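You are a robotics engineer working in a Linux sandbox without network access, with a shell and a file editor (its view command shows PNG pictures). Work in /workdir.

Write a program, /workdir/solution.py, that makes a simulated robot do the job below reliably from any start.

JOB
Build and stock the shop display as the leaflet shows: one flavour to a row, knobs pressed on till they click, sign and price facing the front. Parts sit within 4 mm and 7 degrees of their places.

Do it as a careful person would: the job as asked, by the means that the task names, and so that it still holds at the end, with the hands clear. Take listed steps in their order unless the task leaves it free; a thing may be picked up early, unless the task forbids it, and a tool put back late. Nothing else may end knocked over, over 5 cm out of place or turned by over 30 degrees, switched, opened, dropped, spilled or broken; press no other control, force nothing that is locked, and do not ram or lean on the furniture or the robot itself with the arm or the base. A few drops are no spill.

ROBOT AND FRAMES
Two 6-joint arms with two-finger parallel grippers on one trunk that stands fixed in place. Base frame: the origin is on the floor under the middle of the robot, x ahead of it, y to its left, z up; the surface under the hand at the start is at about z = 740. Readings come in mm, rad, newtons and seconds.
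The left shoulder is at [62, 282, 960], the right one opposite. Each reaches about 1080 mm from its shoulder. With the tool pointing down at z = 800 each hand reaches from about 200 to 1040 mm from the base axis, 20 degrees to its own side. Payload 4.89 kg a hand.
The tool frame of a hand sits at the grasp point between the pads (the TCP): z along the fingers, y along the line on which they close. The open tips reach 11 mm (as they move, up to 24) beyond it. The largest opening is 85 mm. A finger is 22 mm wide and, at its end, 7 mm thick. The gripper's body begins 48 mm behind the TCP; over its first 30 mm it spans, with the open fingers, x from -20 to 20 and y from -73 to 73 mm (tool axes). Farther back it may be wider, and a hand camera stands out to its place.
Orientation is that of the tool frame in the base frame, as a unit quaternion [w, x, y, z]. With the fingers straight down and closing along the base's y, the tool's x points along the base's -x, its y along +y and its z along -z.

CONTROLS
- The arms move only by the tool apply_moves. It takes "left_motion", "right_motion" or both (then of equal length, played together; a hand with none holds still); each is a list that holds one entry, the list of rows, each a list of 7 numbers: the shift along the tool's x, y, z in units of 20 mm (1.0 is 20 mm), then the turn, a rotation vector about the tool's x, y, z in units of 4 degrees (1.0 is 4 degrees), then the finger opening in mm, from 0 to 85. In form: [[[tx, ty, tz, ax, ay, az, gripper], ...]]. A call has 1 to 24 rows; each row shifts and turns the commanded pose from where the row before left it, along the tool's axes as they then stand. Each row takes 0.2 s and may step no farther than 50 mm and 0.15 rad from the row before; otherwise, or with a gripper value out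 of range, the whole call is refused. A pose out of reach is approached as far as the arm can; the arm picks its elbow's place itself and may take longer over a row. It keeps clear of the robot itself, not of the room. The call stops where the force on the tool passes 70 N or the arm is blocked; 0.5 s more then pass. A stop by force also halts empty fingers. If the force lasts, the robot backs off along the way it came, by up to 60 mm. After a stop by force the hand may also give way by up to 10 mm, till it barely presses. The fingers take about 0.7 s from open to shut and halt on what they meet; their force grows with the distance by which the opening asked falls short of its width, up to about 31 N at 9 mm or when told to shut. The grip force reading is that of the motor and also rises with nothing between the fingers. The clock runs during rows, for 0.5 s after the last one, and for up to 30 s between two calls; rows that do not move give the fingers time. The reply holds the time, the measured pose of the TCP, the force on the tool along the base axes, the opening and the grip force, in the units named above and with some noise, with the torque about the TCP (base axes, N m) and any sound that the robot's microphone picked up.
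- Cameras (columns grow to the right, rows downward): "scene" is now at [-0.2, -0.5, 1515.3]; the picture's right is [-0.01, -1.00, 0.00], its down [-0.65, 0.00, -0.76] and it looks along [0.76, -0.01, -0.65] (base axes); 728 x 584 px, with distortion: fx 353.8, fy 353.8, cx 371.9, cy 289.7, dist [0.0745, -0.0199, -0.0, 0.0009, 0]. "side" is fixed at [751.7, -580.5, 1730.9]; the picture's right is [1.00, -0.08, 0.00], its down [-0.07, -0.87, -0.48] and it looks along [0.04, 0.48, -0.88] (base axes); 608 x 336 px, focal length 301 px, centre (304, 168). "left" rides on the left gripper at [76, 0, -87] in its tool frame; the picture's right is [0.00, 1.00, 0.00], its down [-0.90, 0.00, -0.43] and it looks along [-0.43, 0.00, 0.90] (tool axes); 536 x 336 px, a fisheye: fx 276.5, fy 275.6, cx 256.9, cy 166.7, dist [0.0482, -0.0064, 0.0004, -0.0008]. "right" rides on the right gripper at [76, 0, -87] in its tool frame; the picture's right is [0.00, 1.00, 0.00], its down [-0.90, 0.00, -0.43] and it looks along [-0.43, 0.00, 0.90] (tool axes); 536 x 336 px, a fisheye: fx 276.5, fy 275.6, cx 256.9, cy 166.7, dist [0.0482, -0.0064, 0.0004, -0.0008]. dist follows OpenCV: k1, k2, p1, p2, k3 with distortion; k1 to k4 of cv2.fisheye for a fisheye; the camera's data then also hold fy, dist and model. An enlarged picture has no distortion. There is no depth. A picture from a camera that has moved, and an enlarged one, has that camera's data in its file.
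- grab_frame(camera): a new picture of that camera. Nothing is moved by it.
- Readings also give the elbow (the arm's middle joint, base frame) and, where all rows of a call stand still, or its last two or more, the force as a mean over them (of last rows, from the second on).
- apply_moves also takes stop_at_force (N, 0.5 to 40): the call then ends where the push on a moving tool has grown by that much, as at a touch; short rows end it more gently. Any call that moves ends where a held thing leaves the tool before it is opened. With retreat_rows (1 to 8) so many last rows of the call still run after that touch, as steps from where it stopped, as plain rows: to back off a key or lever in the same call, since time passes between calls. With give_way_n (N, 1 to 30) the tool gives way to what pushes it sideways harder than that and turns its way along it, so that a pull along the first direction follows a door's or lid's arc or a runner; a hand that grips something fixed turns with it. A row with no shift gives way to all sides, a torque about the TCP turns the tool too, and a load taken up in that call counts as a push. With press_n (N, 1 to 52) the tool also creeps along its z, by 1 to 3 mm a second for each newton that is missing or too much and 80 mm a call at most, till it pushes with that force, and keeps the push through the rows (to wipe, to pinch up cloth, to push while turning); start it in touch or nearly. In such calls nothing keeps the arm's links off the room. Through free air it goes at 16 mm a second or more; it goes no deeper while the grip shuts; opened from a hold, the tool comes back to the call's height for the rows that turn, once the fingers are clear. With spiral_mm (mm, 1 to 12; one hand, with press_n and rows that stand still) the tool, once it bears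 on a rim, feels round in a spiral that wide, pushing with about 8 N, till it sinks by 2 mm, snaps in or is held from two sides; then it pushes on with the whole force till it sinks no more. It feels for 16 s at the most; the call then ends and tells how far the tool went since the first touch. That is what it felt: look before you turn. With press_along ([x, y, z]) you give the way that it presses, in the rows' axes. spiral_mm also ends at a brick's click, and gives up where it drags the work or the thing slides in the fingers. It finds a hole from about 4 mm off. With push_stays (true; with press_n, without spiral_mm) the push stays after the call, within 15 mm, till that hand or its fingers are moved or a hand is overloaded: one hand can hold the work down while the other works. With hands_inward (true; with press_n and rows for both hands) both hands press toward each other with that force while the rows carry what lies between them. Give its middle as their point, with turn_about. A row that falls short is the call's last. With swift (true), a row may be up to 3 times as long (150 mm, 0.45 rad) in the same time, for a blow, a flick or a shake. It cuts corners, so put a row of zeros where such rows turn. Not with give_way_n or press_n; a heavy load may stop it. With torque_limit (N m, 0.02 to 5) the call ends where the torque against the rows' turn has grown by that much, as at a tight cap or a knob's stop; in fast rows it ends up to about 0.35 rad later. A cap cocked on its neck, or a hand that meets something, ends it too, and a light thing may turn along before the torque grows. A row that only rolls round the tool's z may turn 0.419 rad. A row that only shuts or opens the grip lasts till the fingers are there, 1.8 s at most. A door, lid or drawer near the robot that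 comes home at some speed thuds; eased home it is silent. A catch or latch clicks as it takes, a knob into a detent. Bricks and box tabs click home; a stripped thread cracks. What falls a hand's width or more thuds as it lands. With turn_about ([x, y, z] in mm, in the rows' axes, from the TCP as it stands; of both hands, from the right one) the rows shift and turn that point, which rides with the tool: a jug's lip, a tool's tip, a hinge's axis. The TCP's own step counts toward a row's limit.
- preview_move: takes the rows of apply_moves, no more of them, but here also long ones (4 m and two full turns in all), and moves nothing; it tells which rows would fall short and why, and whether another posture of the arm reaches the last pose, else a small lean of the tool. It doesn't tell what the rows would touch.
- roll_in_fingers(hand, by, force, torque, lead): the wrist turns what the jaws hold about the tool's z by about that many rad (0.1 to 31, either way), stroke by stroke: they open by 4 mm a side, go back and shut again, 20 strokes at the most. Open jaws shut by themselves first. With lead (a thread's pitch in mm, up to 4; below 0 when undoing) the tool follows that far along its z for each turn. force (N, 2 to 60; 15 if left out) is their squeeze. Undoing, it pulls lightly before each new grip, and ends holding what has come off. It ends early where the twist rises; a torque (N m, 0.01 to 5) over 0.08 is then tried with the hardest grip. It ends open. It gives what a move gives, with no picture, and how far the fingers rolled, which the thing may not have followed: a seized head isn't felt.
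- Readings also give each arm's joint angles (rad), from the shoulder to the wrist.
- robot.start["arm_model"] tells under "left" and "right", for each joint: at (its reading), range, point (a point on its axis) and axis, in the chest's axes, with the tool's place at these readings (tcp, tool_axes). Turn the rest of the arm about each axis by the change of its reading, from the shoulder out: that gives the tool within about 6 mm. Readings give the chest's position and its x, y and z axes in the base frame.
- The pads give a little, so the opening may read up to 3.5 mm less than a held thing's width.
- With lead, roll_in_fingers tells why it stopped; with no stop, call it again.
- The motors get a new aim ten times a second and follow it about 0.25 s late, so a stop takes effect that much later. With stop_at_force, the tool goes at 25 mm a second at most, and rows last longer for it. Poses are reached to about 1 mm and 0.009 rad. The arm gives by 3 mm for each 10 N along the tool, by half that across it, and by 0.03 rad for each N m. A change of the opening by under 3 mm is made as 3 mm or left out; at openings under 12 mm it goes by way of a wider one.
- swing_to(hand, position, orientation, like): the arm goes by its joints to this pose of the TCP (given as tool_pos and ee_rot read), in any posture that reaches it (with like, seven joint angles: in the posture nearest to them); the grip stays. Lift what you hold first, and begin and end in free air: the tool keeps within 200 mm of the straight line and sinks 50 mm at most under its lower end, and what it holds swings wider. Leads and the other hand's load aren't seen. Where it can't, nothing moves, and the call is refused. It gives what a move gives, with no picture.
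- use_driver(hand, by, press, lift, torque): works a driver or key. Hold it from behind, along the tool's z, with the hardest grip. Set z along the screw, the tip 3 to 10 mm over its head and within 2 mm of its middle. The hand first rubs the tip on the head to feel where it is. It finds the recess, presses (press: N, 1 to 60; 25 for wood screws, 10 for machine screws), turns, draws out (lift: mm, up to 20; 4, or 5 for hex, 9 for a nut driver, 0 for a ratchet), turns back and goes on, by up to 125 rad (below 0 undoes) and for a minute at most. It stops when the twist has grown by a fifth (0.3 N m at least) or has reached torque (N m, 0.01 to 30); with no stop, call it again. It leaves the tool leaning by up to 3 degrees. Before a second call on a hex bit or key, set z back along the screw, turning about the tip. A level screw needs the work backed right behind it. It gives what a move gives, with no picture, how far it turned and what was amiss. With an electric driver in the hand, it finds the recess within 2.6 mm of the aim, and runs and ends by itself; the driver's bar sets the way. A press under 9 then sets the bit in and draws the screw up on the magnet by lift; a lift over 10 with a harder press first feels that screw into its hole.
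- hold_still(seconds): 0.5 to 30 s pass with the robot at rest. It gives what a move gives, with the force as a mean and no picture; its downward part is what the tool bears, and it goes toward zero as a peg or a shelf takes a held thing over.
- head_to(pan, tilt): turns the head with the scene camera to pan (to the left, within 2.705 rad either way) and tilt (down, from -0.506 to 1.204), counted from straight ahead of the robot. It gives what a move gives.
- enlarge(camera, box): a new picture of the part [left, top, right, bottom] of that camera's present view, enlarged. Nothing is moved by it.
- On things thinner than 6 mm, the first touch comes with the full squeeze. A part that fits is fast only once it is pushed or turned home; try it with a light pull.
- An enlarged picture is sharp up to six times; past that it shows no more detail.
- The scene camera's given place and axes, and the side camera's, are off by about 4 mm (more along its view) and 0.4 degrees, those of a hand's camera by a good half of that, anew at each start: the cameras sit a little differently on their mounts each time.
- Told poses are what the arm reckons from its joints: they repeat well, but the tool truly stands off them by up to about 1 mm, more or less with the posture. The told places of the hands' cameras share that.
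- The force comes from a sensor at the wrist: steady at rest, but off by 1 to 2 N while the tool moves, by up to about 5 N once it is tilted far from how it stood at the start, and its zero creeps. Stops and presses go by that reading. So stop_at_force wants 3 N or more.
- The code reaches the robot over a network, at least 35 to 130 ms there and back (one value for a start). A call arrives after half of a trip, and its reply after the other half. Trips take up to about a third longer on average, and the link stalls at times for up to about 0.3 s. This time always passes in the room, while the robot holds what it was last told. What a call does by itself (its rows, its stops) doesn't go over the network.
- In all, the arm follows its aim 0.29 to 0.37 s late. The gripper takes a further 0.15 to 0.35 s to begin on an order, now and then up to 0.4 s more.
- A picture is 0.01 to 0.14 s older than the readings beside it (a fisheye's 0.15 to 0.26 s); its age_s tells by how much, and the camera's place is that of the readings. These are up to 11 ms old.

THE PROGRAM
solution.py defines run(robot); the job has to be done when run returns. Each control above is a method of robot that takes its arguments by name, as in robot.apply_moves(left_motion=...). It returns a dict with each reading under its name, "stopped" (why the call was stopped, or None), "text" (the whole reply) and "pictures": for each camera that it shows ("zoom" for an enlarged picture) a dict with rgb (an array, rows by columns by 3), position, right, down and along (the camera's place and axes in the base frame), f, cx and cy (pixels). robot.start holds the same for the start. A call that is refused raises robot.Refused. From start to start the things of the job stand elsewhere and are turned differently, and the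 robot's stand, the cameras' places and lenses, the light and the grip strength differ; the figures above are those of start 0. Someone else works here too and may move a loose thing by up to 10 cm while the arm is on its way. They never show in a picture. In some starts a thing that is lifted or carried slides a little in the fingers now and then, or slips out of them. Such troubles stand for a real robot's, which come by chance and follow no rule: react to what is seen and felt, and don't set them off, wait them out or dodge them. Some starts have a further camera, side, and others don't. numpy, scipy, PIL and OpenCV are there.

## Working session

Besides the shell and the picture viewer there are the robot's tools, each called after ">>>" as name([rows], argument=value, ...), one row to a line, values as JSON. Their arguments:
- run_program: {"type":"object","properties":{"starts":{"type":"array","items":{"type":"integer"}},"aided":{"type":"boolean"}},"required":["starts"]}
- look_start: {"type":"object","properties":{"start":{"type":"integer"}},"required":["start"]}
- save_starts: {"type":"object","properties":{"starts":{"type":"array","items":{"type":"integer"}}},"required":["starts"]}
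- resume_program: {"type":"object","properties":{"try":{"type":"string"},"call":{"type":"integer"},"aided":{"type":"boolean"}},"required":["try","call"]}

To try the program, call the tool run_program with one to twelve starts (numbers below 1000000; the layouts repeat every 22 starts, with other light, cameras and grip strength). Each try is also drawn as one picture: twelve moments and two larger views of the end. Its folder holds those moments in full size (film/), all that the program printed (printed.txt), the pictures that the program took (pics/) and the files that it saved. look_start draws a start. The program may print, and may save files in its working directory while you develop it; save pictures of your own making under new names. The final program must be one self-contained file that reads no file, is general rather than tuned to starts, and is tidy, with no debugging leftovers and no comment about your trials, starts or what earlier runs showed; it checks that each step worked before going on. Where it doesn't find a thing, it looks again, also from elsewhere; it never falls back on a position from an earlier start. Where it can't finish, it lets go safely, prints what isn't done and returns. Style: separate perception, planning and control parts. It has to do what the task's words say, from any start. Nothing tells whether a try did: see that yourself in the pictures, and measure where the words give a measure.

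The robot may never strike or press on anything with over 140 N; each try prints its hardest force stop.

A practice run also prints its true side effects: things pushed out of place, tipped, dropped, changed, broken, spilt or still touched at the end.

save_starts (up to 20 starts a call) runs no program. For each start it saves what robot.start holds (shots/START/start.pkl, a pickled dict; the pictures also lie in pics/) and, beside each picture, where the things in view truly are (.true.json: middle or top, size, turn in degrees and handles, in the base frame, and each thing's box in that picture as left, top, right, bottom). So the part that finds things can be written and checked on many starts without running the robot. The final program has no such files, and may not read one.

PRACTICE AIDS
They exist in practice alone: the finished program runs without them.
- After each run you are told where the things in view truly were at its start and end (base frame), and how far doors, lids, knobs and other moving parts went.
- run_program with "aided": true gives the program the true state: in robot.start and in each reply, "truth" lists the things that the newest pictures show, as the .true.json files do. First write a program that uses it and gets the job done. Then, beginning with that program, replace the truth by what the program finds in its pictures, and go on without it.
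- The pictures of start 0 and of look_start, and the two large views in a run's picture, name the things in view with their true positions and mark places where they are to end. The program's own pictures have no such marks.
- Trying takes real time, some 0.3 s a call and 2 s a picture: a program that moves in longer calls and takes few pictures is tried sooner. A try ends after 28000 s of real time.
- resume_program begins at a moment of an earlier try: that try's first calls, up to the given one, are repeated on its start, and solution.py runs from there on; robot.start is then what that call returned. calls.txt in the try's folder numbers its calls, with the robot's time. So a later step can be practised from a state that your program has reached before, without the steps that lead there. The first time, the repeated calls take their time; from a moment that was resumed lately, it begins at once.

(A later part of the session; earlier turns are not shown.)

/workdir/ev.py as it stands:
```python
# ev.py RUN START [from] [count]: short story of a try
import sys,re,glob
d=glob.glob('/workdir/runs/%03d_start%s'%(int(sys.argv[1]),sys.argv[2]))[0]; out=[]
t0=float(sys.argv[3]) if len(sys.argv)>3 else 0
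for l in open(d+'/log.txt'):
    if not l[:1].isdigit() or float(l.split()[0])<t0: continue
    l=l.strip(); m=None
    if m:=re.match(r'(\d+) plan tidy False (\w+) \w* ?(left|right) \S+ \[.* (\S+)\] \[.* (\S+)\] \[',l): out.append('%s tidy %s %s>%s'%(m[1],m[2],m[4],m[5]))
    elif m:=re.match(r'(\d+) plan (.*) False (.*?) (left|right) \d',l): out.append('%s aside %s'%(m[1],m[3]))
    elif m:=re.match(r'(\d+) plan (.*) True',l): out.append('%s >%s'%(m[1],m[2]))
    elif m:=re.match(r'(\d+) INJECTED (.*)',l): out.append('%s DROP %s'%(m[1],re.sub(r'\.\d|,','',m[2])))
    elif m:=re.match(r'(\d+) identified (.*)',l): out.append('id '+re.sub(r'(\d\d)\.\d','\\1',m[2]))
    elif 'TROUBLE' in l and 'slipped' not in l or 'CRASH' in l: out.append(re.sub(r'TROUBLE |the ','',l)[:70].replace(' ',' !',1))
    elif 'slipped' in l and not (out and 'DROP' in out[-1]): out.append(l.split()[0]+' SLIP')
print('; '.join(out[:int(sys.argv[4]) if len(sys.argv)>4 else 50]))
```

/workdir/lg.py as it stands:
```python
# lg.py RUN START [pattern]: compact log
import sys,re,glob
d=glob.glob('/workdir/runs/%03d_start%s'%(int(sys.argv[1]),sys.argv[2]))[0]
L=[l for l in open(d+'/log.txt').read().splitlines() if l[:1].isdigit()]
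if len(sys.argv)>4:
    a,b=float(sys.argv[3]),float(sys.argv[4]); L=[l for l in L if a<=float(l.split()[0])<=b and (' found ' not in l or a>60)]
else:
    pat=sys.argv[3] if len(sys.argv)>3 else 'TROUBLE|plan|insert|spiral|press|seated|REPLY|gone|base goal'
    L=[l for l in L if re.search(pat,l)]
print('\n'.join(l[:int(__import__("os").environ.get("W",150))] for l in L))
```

View /workdir/pics/m.png

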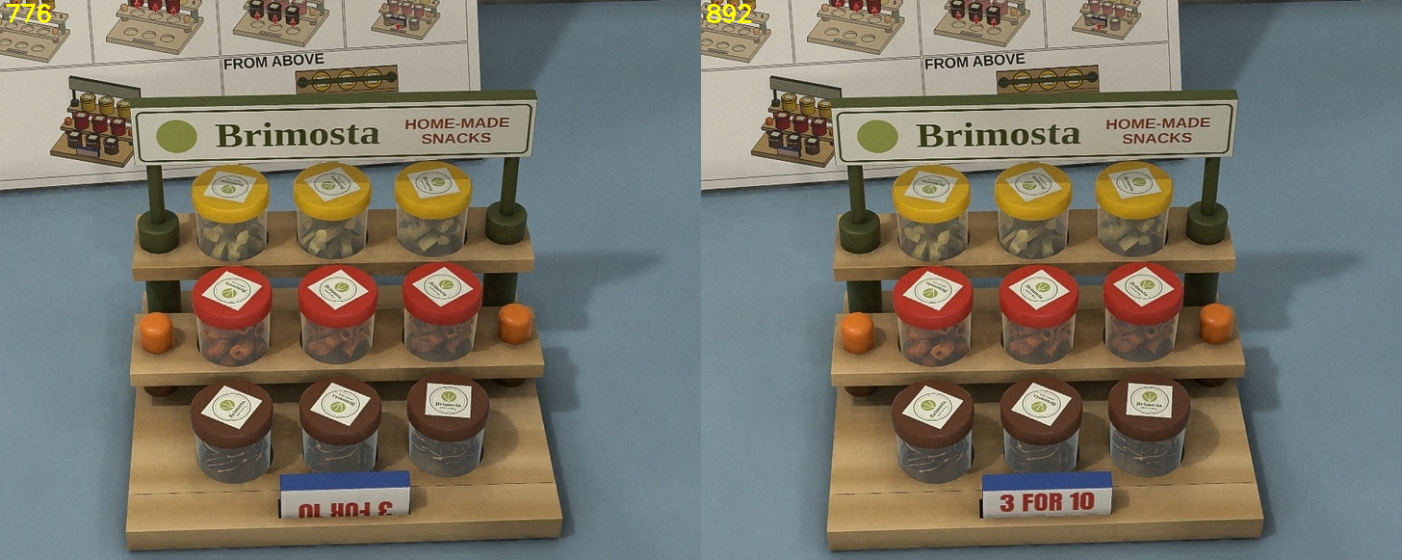

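>>> run_program(starts=[318,319,320,321,322,323,324,325,326,327,328,329])

```text
start 318: the program ran to its end; ended at 963 s after 505 calls; force stops 0; side effects: none; picture: runs/039_start318/film.png
truly, at the start (base frame, mm): display base middle [823.0, -124.0, 756.0], turned -89.0 degrees; short post middle [1085.0, -361.0, 764.0], turned -101.0 degrees; short post middle [1066.0, -307.0, 764.0], turned -3.0 degrees; display shelf middle [677.0, -497.0, 746.0], turned -89.0 degrees; tall post middle [855.0, -678.0, 781.0], turned 89.0 degrees; tall post middle [991.0, -214.0, 781.0], turned -154.0 degrees; display shelf middle [868.0, -457.0, 746.0], turned -84.0 degrees; header sign middle [960.0, -437.0, 797.0], turned -90.0 degrees; price block middle [653.0, -43.0, 756.0], turned -156.0 degrees; spiral cracker tub middle [755.0, 384.0, 766.0], turned -32.0 degrees; spiral cracker tub middle [717.0, 261.0, 766.0], turned -99.0 degrees; spiral cracker tub middle [646.0, 155.0, 766.0], turned 117.0 degrees; macaroni tub middle [981.0, 182.0, 766.0], turned 145.0 degrees; macaroni tub middle [630.0, 266.0, 766.0], turned 164.0 degrees; macaroni tub middle [886.0, 182.0, 766.0], turned -124.0 degrees; cheese stick tub middle [910.0, 91.0, 766.0], turned -26.0 degrees
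truly, at the end (base frame, mm): display base middle [753.0, -80.0, 756.0], turned -89.0 degrees; short post middle [766.0, 38.0, 784.0], turned 162.0 degrees; short post middle [770.0, -198.0, 784.0], turned 26.0 degrees; display shelf middle [834.0, -79.0, 826.0], turned 91.0 degrees; tall post middle [835.0, -197.0, 801.0], turned 130.0 degrees; tall post middle [831.0, 39.0, 801.0], turned -143.0 degrees; display shelf middle [768.0, -80.0, 792.0], turned 91.0 degrees; header sign middle [833.0, -78.0, 889.0], turned -89.0 degrees; price block middle [656.0, -82.0, 768.0], turned -89.0 degrees; spiral cracker tub middle [701.0, -13.0, 778.0], turned -71.0 degrees; spiral cracker tub middle [702.0, -81.0, 778.0], turned -128.0 degrees; spiral cracker tub middle [702.0, -149.0, 778.0], turned 88.0 degrees; macaroni tub middle [767.0, -80.0, 816.0], turned -175.0 degrees; macaroni tub middle [767.0, -12.0, 816.0], turned 155.0 degrees; macaroni tub middle [767.0, -148.0, 816.0], turned -133.0 degrees; cheese stick tub middle [835.0, -147.0, 850.0], turned -55.0 degrees
The display is built and stocked.

start 319: the program ran to its end; ended at 1044 s after 568 calls; force stops 0; side effects: none; picture: runs/039_start319/film.png
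truly, at the start (base frame, mm): display base middle [879.0, -45.0, 756.0], turned -88.0 degrees; short post middle [884.0, -257.0, 764.0], turned 164.0 degrees; short post middle [836.0, -269.0, 764.0], turned -101.0 degrees; display shelf middle [666.0, -459.0, 746.0], turned -94.0 degrees; tall post middle [889.0, -394.0, 781.0], turned -74.0 degrees; tall post middle [862.0, -340.0, 781.0], turned -64.0 degrees; display shelf middle [770.0, -374.0, 746.0], turned -91.0 degrees; header sign middle [969.0, -334.0, 797.0], turned -102.0 degrees; price block middle [694.0, 35.0, 756.0], turned -31.0 degrees; spiral cracker tub middle [879.0, 470.0, 766.0], turned -65.0 degrees; spiral cracker tub middle [646.0, 434.0, 766.0], turned -9.0 degrees; spiral cracker tub middle [981.0, 206.0, 766.0], turned 90.0 degrees; macaroni tub middle [911.0, 143.0, 766.0], turned 89.0 degrees; macaroni tub middle [848.0, 241.0, 766.0], turned 71.0 degrees; macaroni tub middle [752.0, 426.0, 766.0], turned -23.0 degrees; cheese stick tub middle [1020.0, 332.0, 766.0], turned 141.0 degrees
truly, at the end (base frame, mm): display base middle [737.0, -32.0, 756.0], turned -88.0 degrees; short post middle [755.0, -149.0, 784.0], turned 177.0 degrees; short post middle [748.0, 86.0, 784.0], turned -70.0 degrees; display shelf middle [818.0, -29.0, 826.0], turned 91.0 degrees; tall post middle [820.0, -148.0, 801.0], turned -52.0 degrees; tall post middle [814.0, 89.0, 801.0], turned -32.0 degrees; display shelf middle [751.0, -31.0, 792.0], turned 92.0 degrees; header sign middle [818.0, -29.0, 889.0], turned -88.0 degrees; price block middle [639.0, -34.0, 768.0], turned -88.0 degrees; spiral cracker tub middle [684.0, 34.0, 778.0], turned -105.0 degrees; spiral cracker tub middle [685.0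, -34.0, 778.0], turned 13.0 degrees; spiral cracker tub middle [686.0, -101.0, 778.0], turned 90.0 degrees; macaroni tub middle [752.0, -99.0, 816.0], turned 71.0 degrees; macaroni tub middle [750.0, -31.0, 816.0], turned 32.0 degrees; macaroni tub middle [748.0, 37.0, 816.0], turned -71.0 degrees; cheese stick tub middle [816.0, 40.0, 850.0], turned 82.0 degrees
The display is built and stocked.

start 320: the program ran to its end; ended at 1118 s after 591 calls; force stops 0; side effects: none; picture: runs/039_start320/film.png
truly, at the start (base frame, mm): display base middle [839.0, -1.0, 756.0], turned -88.0 degrees; short post middle [1083.0, -229.0, 764.0], turned -124.0 degrees; short post middle [884.0, -444.0, 764.0], turned -84.0 degrees; display shelf middle [646.0, -346.0, 746.0], turned -89.0 degrees; tall post middle [894.0, -375.0, 781.0], turned -132.0 degrees; tall post middle [933.0, -560.0, 781.0], turned -36.0 degrees; display shelf middle [805.0, -407.0, 746.0], turned -93.0 degrees; header sign middle [946.0, -359.0, 797.0], turned -91.0 degrees; price block middle [662.0, -49.0, 756.0], turned 132.0 degrees; spiral cracker tub middle [733.0, 308.0, 766.0], turned -151.0 degrees; spiral cracker tub middle [879.0, 282.0, 766.0], turned 97.0 degrees; spiral cracker tub middle [646.0, 304.0, 766.0], turned 158.0 degrees; macaroni tub middle [985.0, 314.0, 766.0], turned -41.0 degrees; macaroni tub middle [949.0, 190.0, 766.0], turned -89.0 degrees; macaroni tub middle [711.0, 451.0, 766.0], turned -61.0 degrees; cheese stick tub middle [803.0, 198.0, 766.0], turned -93.0 degrees
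truly, at the end (base frame, mm): display base middle [740.0, -32.0, 756.0], turned -89.0 degrees; short post middle [758.0, -150.0, 784.0], turned 109.0 degrees; short post middle [752.0, 86.0, 784.0], turned -44.0 degrees; display shelf middle [755.0, -32.0, 792.0], turned 91.0 degrees; tall post middle [818.0, 88.0, 801.0], turned -91.0 degrees; tall post middle [823.0, -148.0, 801.0], turned 26.0 degrees; display shelf middle [821.0, -30.0, 826.0], turned 91.0 degrees; header sign middle [820.0, -31.0, 889.0], turned -89.0 degrees; price block middle [643.0, -35.0, 768.0], turned -89.0 degrees; spiral cracker tub middle [688.0, -34.0, 778.0], turned -119.0 degrees; spiral cracker tub middle [687.0, 35.0, 778.0], turned 69.0 degrees; spiral cracker tub middle [690.0, -101.0, 778.0], turned 149.0 degrees; macaroni tub middle [754.0, -33.0, 816.0], turned -10.0 degrees; macaroni tub middle [755.0, -100.0, 816.0], turned -98.0 degrees; macaroni tub middle [753.0, 35.0, 816.0], turned -17.0 degrees; cheese stick tub middle [821.0, -98.0, 850.0], turned -111.0 degrees
The display is built and stocked.

start 321: the program crashed; ended at 2601 s after 840 calls; force stops 0; side effects: none; picture: runs/039_start321/film.png
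truly, at the start (base frame, mm): display base middle [838.0, -14.0, 756.0], turned -92.0 degrees; short post middle [865.0, -218.0, 764.0], turned 170.0 degrees; short post middle [851.0, -521.0, 764.0], turned 160.0 degrees; display shelf middle [693.0, -310.0, 746.0], turned -89.0 degrees; tall post middle [998.0, -90.0, 781.0], turned 9.0 degrees; tall post middle [1042.0, -305.0, 781.0], turned 145.0 degrees; display shelf middle [776.0, -333.0, 746.0], turned -90.0 degrees; header sign middle [932.0, -303.0, 797.0], turned -93.0 degrees; price block middle [771.0, 212.0, 756.0], turned 166.0 degrees; spiral cracker tub middle [871.0, 309.0, 766.0], turned -130.0 degrees; spiral cracker tub middle [722.0, 324.0, 766.0], turned 133.0 degrees; spiral cracker tub middle [970.0, 188.0, 766.0], turned -27.0 degrees; macaroni tub middle [958.0, 349.0, 766.0], turned -84.0 degrees; macaroni tub middle [702.0, 503.0, 766.0], turned -89.0 degrees; macaroni tub middle [732.0, 408.0, 766.0], turned 92.0 degrees; cheese stick tub middle [791.0, 477.0, 766.0], turned 91.0 degrees
truly, at the end (base frame, mm): display base middle [838.0, -14.0, 756.0], turned -92.0 degrees; short post middle [865.0, -218.0, 764.0], turned 170.0 degrees; short post middle [851.0, -521.0, 764.0], turned 160.0 degrees; display shelf middle [693.0, -310.0, 746.0], turned -89.0 degrees; tall post middle [998.0, -90.0, 781.0], turned 9.0 degrees; tall post middle [1042.0, -305.0, 781.0], turned 145.0 degrees; display shelf middle [776.0, -333.0, 746.0], turned -90.0 degrees; header sign middle [932.0, -303.0, 797.0], turned -93.0 degrees; price block middle [771.0, 212.0, 756.0], turned 166.0 degrees; spiral cracker tub middle [871.0, 309.0, 766.0], turned -130.0 degrees; spiral cracker tub middle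 [722.0, 324.0, 766.0], turned 133.0 degrees; spiral cracker tub middle [970.0, 188.0, 766.0], turned -27.0 degrees; macaroni tub middle [958.0, 349.0, 766.0], turned -84.0 degrees; macaroni tub middle [702.0, 503.0, 766.0], turned -89.0 degrees; macaroni tub middle [732.0, 408.0, 766.0], turned 92.0 degrees; cheese stick tub middle [791.0, 477.0, 766.0], turned 91.0 degrees
watchdog

start 322: the program ran to its end; ended at 1179 s after 602 calls; force stops 0; side effects: none; picture: runs/039_start322/film.png
truly, at the start (base frame, mm): display base middle [849.0, -69.0, 756.0], turned -90.0 degrees; short post middle [866.0, -269.0, 764.0], turned 120.0 degrees; short post middle [1007.0, -493.0, 764.0], turned -37.0 degrees; display shelf middle [662.0, -385.0, 746.0], turned -82.0 degrees; tall post middle [1020.0, -362.0, 781.0], turned 136.0 degrees; tall post middle [1038.0, -302.0, 781.0], turned -109.0 degrees; display shelf middle [767.0, -390.0, 746.0], turned -95.0 degrees; header sign middle [956.0, -361.0, 797.0], turned -91.0 degrees; price block middle [665.0, 12.0, 756.0], turned 135.0 degrees; spiral cracker tub middle [871.0, 235.0, 766.0], turned 172.0 degrees; spiral cracker tub middle [778.0, 321.0, 766.0], turned 81.0 degrees; spiral cracker tub middle [748.0, 178.0, 766.0], turned 152.0 degrees; macaroni tub middle [774.0, 425.0, 766.0], turned 172.0 degrees; macaroni tub middle [646.0, 334.0, 766.0], turned 122.0 degrees; macaroni tub middle [973.0, 125.0, 766.0], turned -88.0 degrees; cheese stick tub middle [891.0, 129.0, 766.0], turned 139.0 degrees
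truly, at the end (base frame, mm): display base middle [759.0, -68.0, 756.0], turned -90.0 degrees; short post middle [775.0, 50.0, 784.0], turned 140.0 degrees; short post middle [774.0, -186.0, 784.0], turned -17.0 degrees; display shelf middle [841.0, -68.0, 826.0], turned 89.0 degrees; tall post middle [841.0, 50.0, 801.0], turned -144.0 degrees; tall post middle [840.0, -186.0, 801.0], turned -109.0 degrees; display shelf middle [774.0, -67.0, 792.0], turned 90.0 degrees; header sign middle [841.0, -68.0, 889.0], turned -90.0 degrees; price block middle [663.0, -66.0, 768.0], turned -90.0 degrees; spiral cracker tub middle [708.0, -67.0, 778.0], turned 141.0 degrees; spiral cracker tub middle [709.0, 1.0, 778.0], turned 51.0 degrees; spiral cracker tub middle [707.0, -135.0, 778.0], turned 152.0 degrees; macaroni tub middle [774.0, 2.0, 816.0], turned 133.0 degrees; macaroni tub middle [774.0, -68.0, 816.0], turned 143.0 degrees; macaroni tub middle [774.0, -135.0, 816.0], turned -87.0 degrees; cheese stick tub middle [840.0, -136.0, 850.0], turned 159.0 degrees
The display is built and stocked.

start 323: the program ran to its end; ended at 1064 s after 567 calls; force stops 0; side effects: none; picture: runs/039_start323/film.png
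truly, at the start (base frame, mm): display base middle [871.0, -4.0, 756.0], turned -88.0 degrees; short post middle [982.0, -334.0, 764.0], turned -172.0 degrees; short post middle [989.0, -269.0, 764.0], turned 158.0 degrees; display shelf middle [678.0, -344.0, 746.0], turned -93.0 degrees; tall post middle [850.0, -195.0, 781.0], turned -174.0 degrees; tall post middle [860.0, -481.0, 781.0], turned -53.0 degrees; display shelf middle [782.0, -299.0, 746.0], turned -90.0 degrees; header sign middle [937.0, -325.0, 797.0], turned -90.0 degrees; price block middle [692.0, 28.0, 756.0], turned 157.0 degrees; spiral cracker tub middle [867.0, 530.0, 766.0], turned 166.0 degrees; spiral cracker tub middle [655.0, 109.0, 766.0], turned 105.0 degrees; spiral cracker tub middle [952.0, 271.0, 766.0], turned 59.0 degrees; macaroni tub middle [952.0, 443.0, 766.0], turned -40.0 degrees; macaroni tub middle [770.0, 247.0, 766.0], turned -163.0 degrees; macaroni tub middle [755.0, 483.0, 766.0], turned 145.0 degrees; cheese stick tub middle [857.0, 421.0, 766.0], turned 77.0 degrees
truly, at the end (base frame, mm): display base middle [731.0, -3.0, 756.0], turned -90.0 degrees; short post middle [748.0, -120.0, 784.0], turned -163.0 degrees; display shelf middle [812.0, -2.0, 826.0], turned 90.0 degrees; tall post middle [811.0, 116.0, 801.0], turned -153.0 degrees; tall post middle [813.0, -120.0, 801.0], turned -33.0 degrees; display shelf middle [746.0, -3.0, 792.0], turned 91.0 degrees; header sign middle [812.0, -2.0, 889.0], turned -90.0 degrees; price block middle [634.0, -4.0, 768.0], turned -89.0 degrees; spiral cracker tub middle [680.0, 65.0, 778.0], turned 117.0 degrees; spiral cracker tub middle [680.0, -71.0, 778.0], turned 115.0 degrees; spiral cracker tub middle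 [680.0, -3.0, 778.0], turned 90.0 degrees; macaroni tub middle [746.0, 64.0, 816.0], turned -19.0 degrees; macaroni tub middle [748.0, -71.0, 816.0], turned -174.0 degrees; macaroni tub middle [746.0, -3.0, 816.0], turned 97.0 degrees; cheese stick tub middle [812.0, -1.0, 850.0], turned 18.0 degrees; cheese stick tub middle [812.0, 67.0, 850.0], turned -57.0 degrees
The display is built and stocked.

start 324: the program ran to its end; ended at 1024 s after 543 calls; force stops 0; side effects: none; picture: runs/039_start324/film.png
truly, at the start (base frame, mm): display base middle [861.0, -41.0, 756.0], turned -91.0 degrees; short post middle [709.0, -154.0, 764.0], turned 163.0 degrees; short post middle [1054.0, -282.0, 764.0], turned 50.0 degrees; display shelf middle [683.0, -343.0, 746.0], turned -91.0 degrees; tall post middle [886.0, -390.0, 781.0], turned -47.0 degrees; tall post middle [879.0, -462.0, 781.0], turned 106.0 degrees; display shelf middle [789.0, -397.0, 746.0], turned -101.0 degrees; header sign middle [954.0, -331.0, 797.0], turned -99.0 degrees; price block middle [627.0, 58.0, 756.0], turned -113.0 degrees; spiral cracker tub middle [808.0, 266.0, 766.0], turned -16.0 degrees; spiral cracker tub middle [1039.0, 376.0, 766.0], turned 164.0 degrees; spiral cracker tub middle [954.0, 240.0, 766.0], turned 35.0 degrees; macaroni tub middle [906.0, 365.0, 766.0], turned 112.0 degrees; macaroni tub middle [718.0, 257.0, 766.0], turned -83.0 degrees; macaroni tub middle [730.0, 151.0, 766.0], turned 64.0 degrees; cheese stick tub middle [830.0, 152.0, 766.0], turned 48.0 degrees
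truly, at the end (base frame, mm): display base middle [774.0, -55.0, 756.0], turned -90.0 degrees; short post middle [790.0, 64.0, 784.0], turned -176.0 degrees; short post middle [788.0, -172.0, 784.0], turned 48.0 degrees; display shelf middle [789.0, -54.0, 792.0], turned 90.0 degrees; tall post middle [856.0, 63.0, 801.0], turned -18.0 degrees; tall post middle [854.0, -173.0, 801.0], turned 136.0 degrees; display shelf middle [855.0, -55.0, 826.0], turned -91.0 degrees; header sign middle [855.0, -55.0, 889.0], turned -91.0 degrees; price block middle [677.0, -54.0, 768.0], turned -90.0 degrees; spiral cracker tub middle [722.0, -123.0, 778.0], turned -25.0 degrees; spiral cracker tub middle [723.0, 13.0, 778.0], turned 134.0 degrees; spiral cracker tub middle [723.0, -54.0, 778.0], turned 75.0 degrees; macaroni tub middle [789.0, 14.0, 816.0], turned 71.0 degrees; macaroni tub middle [789.0, -54.0, 816.0], turned -113.0 degrees; macaroni tub middle [789.0, -121.0, 816.0], turned 24.0 degrees; cheese stick tub middle [853.0, -122.0, 850.0], turned 37.0 degrees
The display is built and stocked.

start 325: the program ran to its end; ended at 1065 s after 549 calls; force stops 0; side effects: none; picture: runs/039_start325/film.png
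truly, at the start (base frame, mm): display base middle [827.0, 0.0, 756.0], turned -94.0 degrees; short post middle [603.0, -280.0, 764.0], turned -115.0 degrees; short post middle [903.0, -527.0, 764.0], turned -21.0 degrees; display shelf middle [671.0, -293.0, 746.0], turned -91.0 degrees; tall post middle [1080.0, -223.0, 781.0], turned -13.0 degrees; tall post middle [814.0, -228.0, 781.0], turned 30.0 degrees; display shelf middle [797.0, -414.0, 746.0], turned 78.0 degrees; header sign middle [943.0, -294.0, 797.0], turned -94.0 degrees; price block middle [649.0, 47.0, 756.0], turned -153.0 degrees; spiral cracker tub middle [814.0, 337.0, 766.0], turned -118.0 degrees; spiral cracker tub middle [926.0, 522.0, 766.0], turned -40.0 degrees; spiral cracker tub middle [683.0, 252.0, 766.0], turned -27.0 degrees; macaroni tub middle [671.0, 493.0, 766.0], turned -109.0 degrees; macaroni tub middle [778.0, 213.0, 766.0], turned -101.0 degrees; macaroni tub middle [635.0, 162.0, 766.0], turned 3.0 degrees; cheese stick tub middle [1063.0, 320.0, 766.0], turned 23.0 degrees
truly, at the end (base frame, mm): display base middle [740.0, 0.0, 756.0], turned -93.0 degrees; short post middle [762.0, 117.0, 784.0], turned -99.0 degrees; short post middle [749.0, -118.0, 784.0], turned 16.0 degrees; display shelf middle [755.0, -1.0, 792.0], turned -93.0 degrees; tall post middle [814.0, -122.0, 801.0], turned 74.0 degrees; tall post middle [827.0, 113.0, 801.0], turned 57.0 degrees; display shelf middle [821.0, -4.0, 826.0], turned 87.0 degrees; header sign middle [820.0, -4.0, 889.0], turned -93.0 degrees; price block middle [642.0, 6.0, 768.0], turned -93.0 degrees; spiral cracker tub middle [688.0, 3.0, 778.0], turned -91.0 degrees; spiral cracker tub middle [692.0, 71.0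, 778.0], turned -95.0 degrees; spiral cracker tub middle [684.0, -65.0, 778.0], turned -39.0 degrees; macaroni tub middle [759.0, 67.0, 816.0], turned -162.0 degrees; macaroni tub middle [751.0, -69.0, 816.0], turned -105.0 degrees; macaroni tub middle [754.0, -1.0, 816.0], turned -22.0 degrees; cheese stick tub middle [825.0, 65.0, 850.0], turned -39.0 degrees
The display is built and stocked.

start 326: the program ran to its end; ended at 1210 s after 639 calls; force stops 0; side effects: none; picture: runs/039_start326/film.png
truly, at the start (base frame, mm): display base middle [870.0, -118.0, 756.0], turned -90.0 degrees; short post middle [1006.0, -389.0, 764.0], turned 140.0 degrees; short post middle [887.0, -414.0, 764.0], turned -29.0 degrees; display shelf middle [667.0, -448.0, 746.0], turned -83.0 degrees; tall post middle [720.0, -187.0, 781.0], turned -15.0 degrees; tall post middle [854.0, -297.0, 781.0], turned 1.0 degrees; display shelf middle [761.0, -450.0, 746.0], turned -89.0 degrees; header sign middle [950.0, -405.0, 797.0], turned -90.0 degrees; price block middle [756.0, 80.0, 756.0], turned -23.0 degrees; spiral cracker tub middle [1035.0, 193.0, 766.0], turned -178.0 degrees; spiral cracker tub middle [698.0, 390.0, 766.0], turned 16.0 degrees; spiral cracker tub middle [703.0, 188.0, 766.0], turned 168.0 degrees; macaroni tub middle [912.0, 356.0, 766.0], turned 45.0 degrees; macaroni tub middle [839.0, 192.0, 766.0], turned -25.0 degrees; macaroni tub middle [781.0, 278.0, 766.0], turned 13.0 degrees; cheese stick tub middle [948.0, 82.0, 766.0], turned -98.0 degrees
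truly, at the end (base frame, mm): display base middle [738.0, -105.0, 756.0], turned -90.0 degrees; short post middle [752.0, -223.0, 784.0], turned 164.0 degrees; short post middle [754.0, 13.0, 784.0], turned 30.0 degrees; display shelf middle [820.0, -106.0, 826.0], turned 90.0 degrees; tall post middle [818.0, -224.0, 801.0], turned -16.0 degrees; tall post middle [820.0, 12.0, 801.0], turned 1.0 degrees; display shelf middle [753.0, -105.0, 792.0], turned 90.0 degrees; header sign middle [819.0, -106.0, 889.0], turned -90.0 degrees; price block middle [641.0, -104.0, 768.0], turned -91.0 degrees; spiral cracker tub middle [686.0, -104.0, 778.0], turned 161.0 degrees; spiral cracker tub middle [687.0, -37.0, 778.0], turned 50.0 degrees; spiral cracker tub middle [686.0, -173.0, 778.0], turned 169.0 degrees; macaroni tub middle [752.0, -37.0, 816.0], turned 4.0 degrees; macaroni tub middle [752.0, -173.0, 816.0], turned -35.0 degrees; macaroni tub middle [752.0, -105.0, 816.0], turned 40.0 degrees; cheese stick tub middle [818.0, -173.0, 850.0], turned -118.0 degrees
The display is built and stocked.

start 327: the program ran to its end; ended at 1129 s after 570 calls; force stops 0; side effects: none; picture: runs/039_start327/film.png
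truly, at the start (base frame, mm): display base middle [842.0, -148.0, 756.0], turned -84.0 degrees; short post middle [1021.0, -493.0, 764.0], turned -157.0 degrees; short post middle [891.0, -588.0, 764.0], turned 92.0 degrees; display shelf middle [675.0, -471.0, 746.0], turned -101.0 degrees; tall post middle [894.0, -389.0, 781.0], turned -14.0 degrees; tall post middle [1083.0, -510.0, 781.0], turned -103.0 degrees; display shelf middle [792.0, -572.0, 746.0], turned 91.0 degrees; header sign middle [952.0, -443.0, 797.0], turned -90.0 degrees; price block middle [810.0, 200.0, 756.0], turned 63.0 degrees; spiral cracker tub middle [895.0, 163.0, 766.0], turned 127.0 degrees; spiral cracker tub middle [750.0, 90.0, 766.0], turned -71.0 degrees; spiral cracker tub middle [657.0, -87.0, 766.0], turned 114.0 degrees; macaroni tub middle [718.0, 312.0, 766.0], turned -64.0 degrees; macaroni tub middle [700.0, 225.0, 766.0], turned 6.0 degrees; macaroni tub middle [863.0, 375.0, 766.0], turned 163.0 degrees; cheese stick tub middle [983.0, 89.0, 766.0], turned 120.0 degrees
truly, at the end (base frame, mm): display base middle [755.0, -90.0, 756.0], turned -84.0 degrees; short post middle [782.0, -205.0, 784.0], turned -162.0 degrees; short post middle [758.0, 29.0, 784.0], turned 149.0 degrees; display shelf middle [769.0, -88.0, 792.0], turned 96.0 degrees; tall post middle [823.0, 36.0, 801.0], turned 23.0 degrees; tall post middle [848.0, -199.0, 801.0], turned 5.0 degrees; display shelf middle [836.0, -81.0, 826.0], turned -84.0 degrees; header sign middle [835.0, -81.0, 889.0], turned -84.0 degrees; price block middle [659.0, -100.0, 768.0], turned -84.0 degrees; spiral cracker tub middle [697.0, -27.0, 778.0], turned 112.0 degrees; spiral cracker tub middle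 [703.0, -95.0, 778.0], turned -125.0 degrees; spiral cracker tub middle [711.0, -162.0, 778.0], turned 152.0 degrees; macaroni tub middle [769.0, -88.0, 816.0], turned -98.0 degrees; macaroni tub middle [776.0, -156.0, 816.0], turned -38.0 degrees; macaroni tub middle [762.0, -20.0, 816.0], turned 129.0 degrees; cheese stick tub middle [842.0, -148.0, 850.0], turned 106.0 degrees
The display is built and stocked.

start 328: the program ran to its end; ended at 1054 s after 553 calls; force stops 0; side effects: none; picture: runs/039_start328/film.png
truly, at the start (base frame, mm): display base middle [848.0, -76.0, 756.0], turned -96.0 degrees; short post middle [857.0, -275.0, 764.0], turned 58.0 degrees; short post middle [992.0, -389.0, 764.0], turned 53.0 degrees; display shelf middle [659.0, -435.0, 746.0], turned -101.0 degrees; tall post middle [1049.0, -365.0, 781.0], turned 82.0 degrees; tall post middle [770.0, -283.0, 781.0], turned 81.0 degrees; display shelf middle [836.0, -483.0, 746.0], turned 83.0 degrees; header sign middle [926.0, -443.0, 797.0], turned -93.0 degrees; price block middle [654.0, -19.0, 756.0], turned 63.0 degrees; spiral cracker tub middle [853.0, 119.0, 766.0], turned -14.0 degrees; spiral cracker tub middle [738.0, 119.0, 766.0], turned 98.0 degrees; spiral cracker tub middle [794.0, 230.0, 766.0], turned 106.0 degrees; macaroni tub middle [660.0, 395.0, 766.0], turned -55.0 degrees; macaroni tub middle [714.0, 296.0, 766.0], turned -72.0 degrees; macaroni tub middle [774.0, 418.0, 766.0], turned -118.0 degrees; cheese stick tub middle [989.0, 253.0, 766.0], turned 46.0 degrees
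truly, at the end (base frame, mm): display base middle [759.0, -76.0, 756.0], turned -96.0 degrees; short post middle [786.0, 40.0, 784.0], turned 92.0 degrees; short post middle [761.0, -195.0, 784.0], turned 68.0 degrees; display shelf middle [773.0, -78.0, 792.0], turned 84.0 degrees; tall post middle [827.0, -202.0, 801.0], turned 126.0 degrees; tall post middle [852.0, 32.0, 801.0], turned 104.0 degrees; display shelf middle [840.0, -85.0, 826.0], turned -96.0 degrees; header sign middle [840.0, -85.0, 889.0], turned -96.0 degrees; price block middle [662.0, -65.0, 768.0], turned -96.0 degrees; spiral cracker tub middle [707.0, -71.0, 778.0], turned 60.0 degrees; spiral cracker tub middle [701.0, -138.0, 778.0], turned 72.0 degrees; spiral cracker tub middle [714.0, -3.0, 778.0], turned 69.0 degrees; macaroni tub middle [773.0, -77.0, 816.0], turned -111.0 degrees; macaroni tub middle [766.0, -145.0, 816.0], turned -89.0 degrees; macaroni tub middle [780.0, -9.0, 816.0], turned -174.0 degrees; cheese stick tub middle [847.0, -16.0, 850.0], turned -21.0 degrees
The display is built and stocked.

start 329: the program ran to its end; ended at 1034 s after 544 calls; force stops 0; side effects: none; picture: runs/039_start329/film.png
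truly, at the start (base frame, mm): display base middle [863.0, -3.0, 756.0], turned -94.0 degrees; short post middle [859.0, -388.0, 764.0], turned 19.0 degrees; short post middle [976.0, -463.0, 764.0], turned -35.0 degrees; display shelf middle [674.0, -320.0, 746.0], turned -97.0 degrees; tall post middle [1068.0, -292.0, 781.0], turned 156.0 degrees; tall post middle [886.0, -214.0, 781.0], turned 100.0 degrees; display shelf middle [781.0, -322.0, 746.0], turned -89.0 degrees; header sign middle [949.0, -298.0, 797.0], turned -99.0 degrees; price block middle [677.0, 57.0, 756.0], turned -4.0 degrees; spiral cracker tub middle [846.0, 187.0, 766.0], turned 101.0 degrees; spiral cracker tub middle [907.0, 346.0, 766.0], turned 127.0 degrees; spiral cracker tub middle [761.0, 192.0, 766.0], turned -164.0 degrees; macaroni tub middle [1045.0, 387.0, 766.0], turned -40.0 degrees; macaroni tub middle [731.0, 503.0, 766.0], turned 100.0 degrees; macaroni tub middle [693.0, 386.0, 766.0], turned 1.0 degrees; cheese stick tub middle [812.0, 274.0, 766.0], turned -19.0 degrees
truly, at the end (base frame, mm): display base middle [741.0, -32.0, 756.0], turned -93.0 degrees; short post middle [763.0, 84.0, 784.0], turned 54.0 degrees; short post middle [749.0, -151.0, 784.0], turned -19.0 degrees; display shelf middle [823.0, -37.0, 826.0], turned -93.0 degrees; tall post middle [815.0, -155.0, 801.0], turned 113.0 degrees; tall post middle [829.0, 81.0, 801.0], turned 128.0 degrees; display shelf middle [755.0, -33.0, 792.0], turned 87.0 degrees; header sign middle [822.0, -38.0, 889.0], turned -93.0 degrees; price block middle [644.0, -27.0, 768.0], turned -93.0 degrees; spiral cracker tub middle [690.0, -29.0, 778.0], turned 137.0 degrees; spiral cracker tub middle [694.0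, 39.0, 778.0], turned 93.0 degrees; spiral cracker tub middle [686.0, -97.0, 778.0], turned -168.0 degrees; macaroni tub middle [755.0, -34.0, 816.0], turned -84.0 degrees; macaroni tub middle [759.0, 34.0, 816.0], turned 37.0 degrees; macaroni tub middle [750.0, -101.0, 816.0], turned -22.0 degrees; cheese stick tub middle [823.0, -38.0, 850.0], turned -72.0 degrees
The display is built and stocked.
```

```bash
cd /workdir; python3 ev.py 039 321 | fold -w 200 | head -20; python3 lg.py 039 321 0 330 | cut -c1-170 | grep -v 'lies\| pic ' | head -100
```

```text
120 !base is not to be seen; 236 !base is not to be seen; 351 !base is not to be seen; 467 !base is not to be seen; 582 !base is not to be seen; 698 !base is not to be seen; 814 !base is not to be see
n; 931 !base is not to be seen; 1046 !base is not to be seen; 1162 !base is not to be seen; 1279 !base is not to be seen; 1394 !base is not to be seen; 1511 !base is not to be seen; 1627 !base is not 
to be seen; 1741 !base is not to be seen; 1855 !base is not to be seen; 1970 !base is not to be seen; 2086 !base is not to be seen; 2203 !base is not to be seen; 2318 !base is not to be seen; 2434 !ba
se is not to be seen; 2550 !base is not to be seen
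120 TROUBLE the base is not to be seen 
222 adrift [1.3 -1.4 3.1] [0.0 -0.3 -0.2]
236 TROUBLE the base is not to be seen 
```

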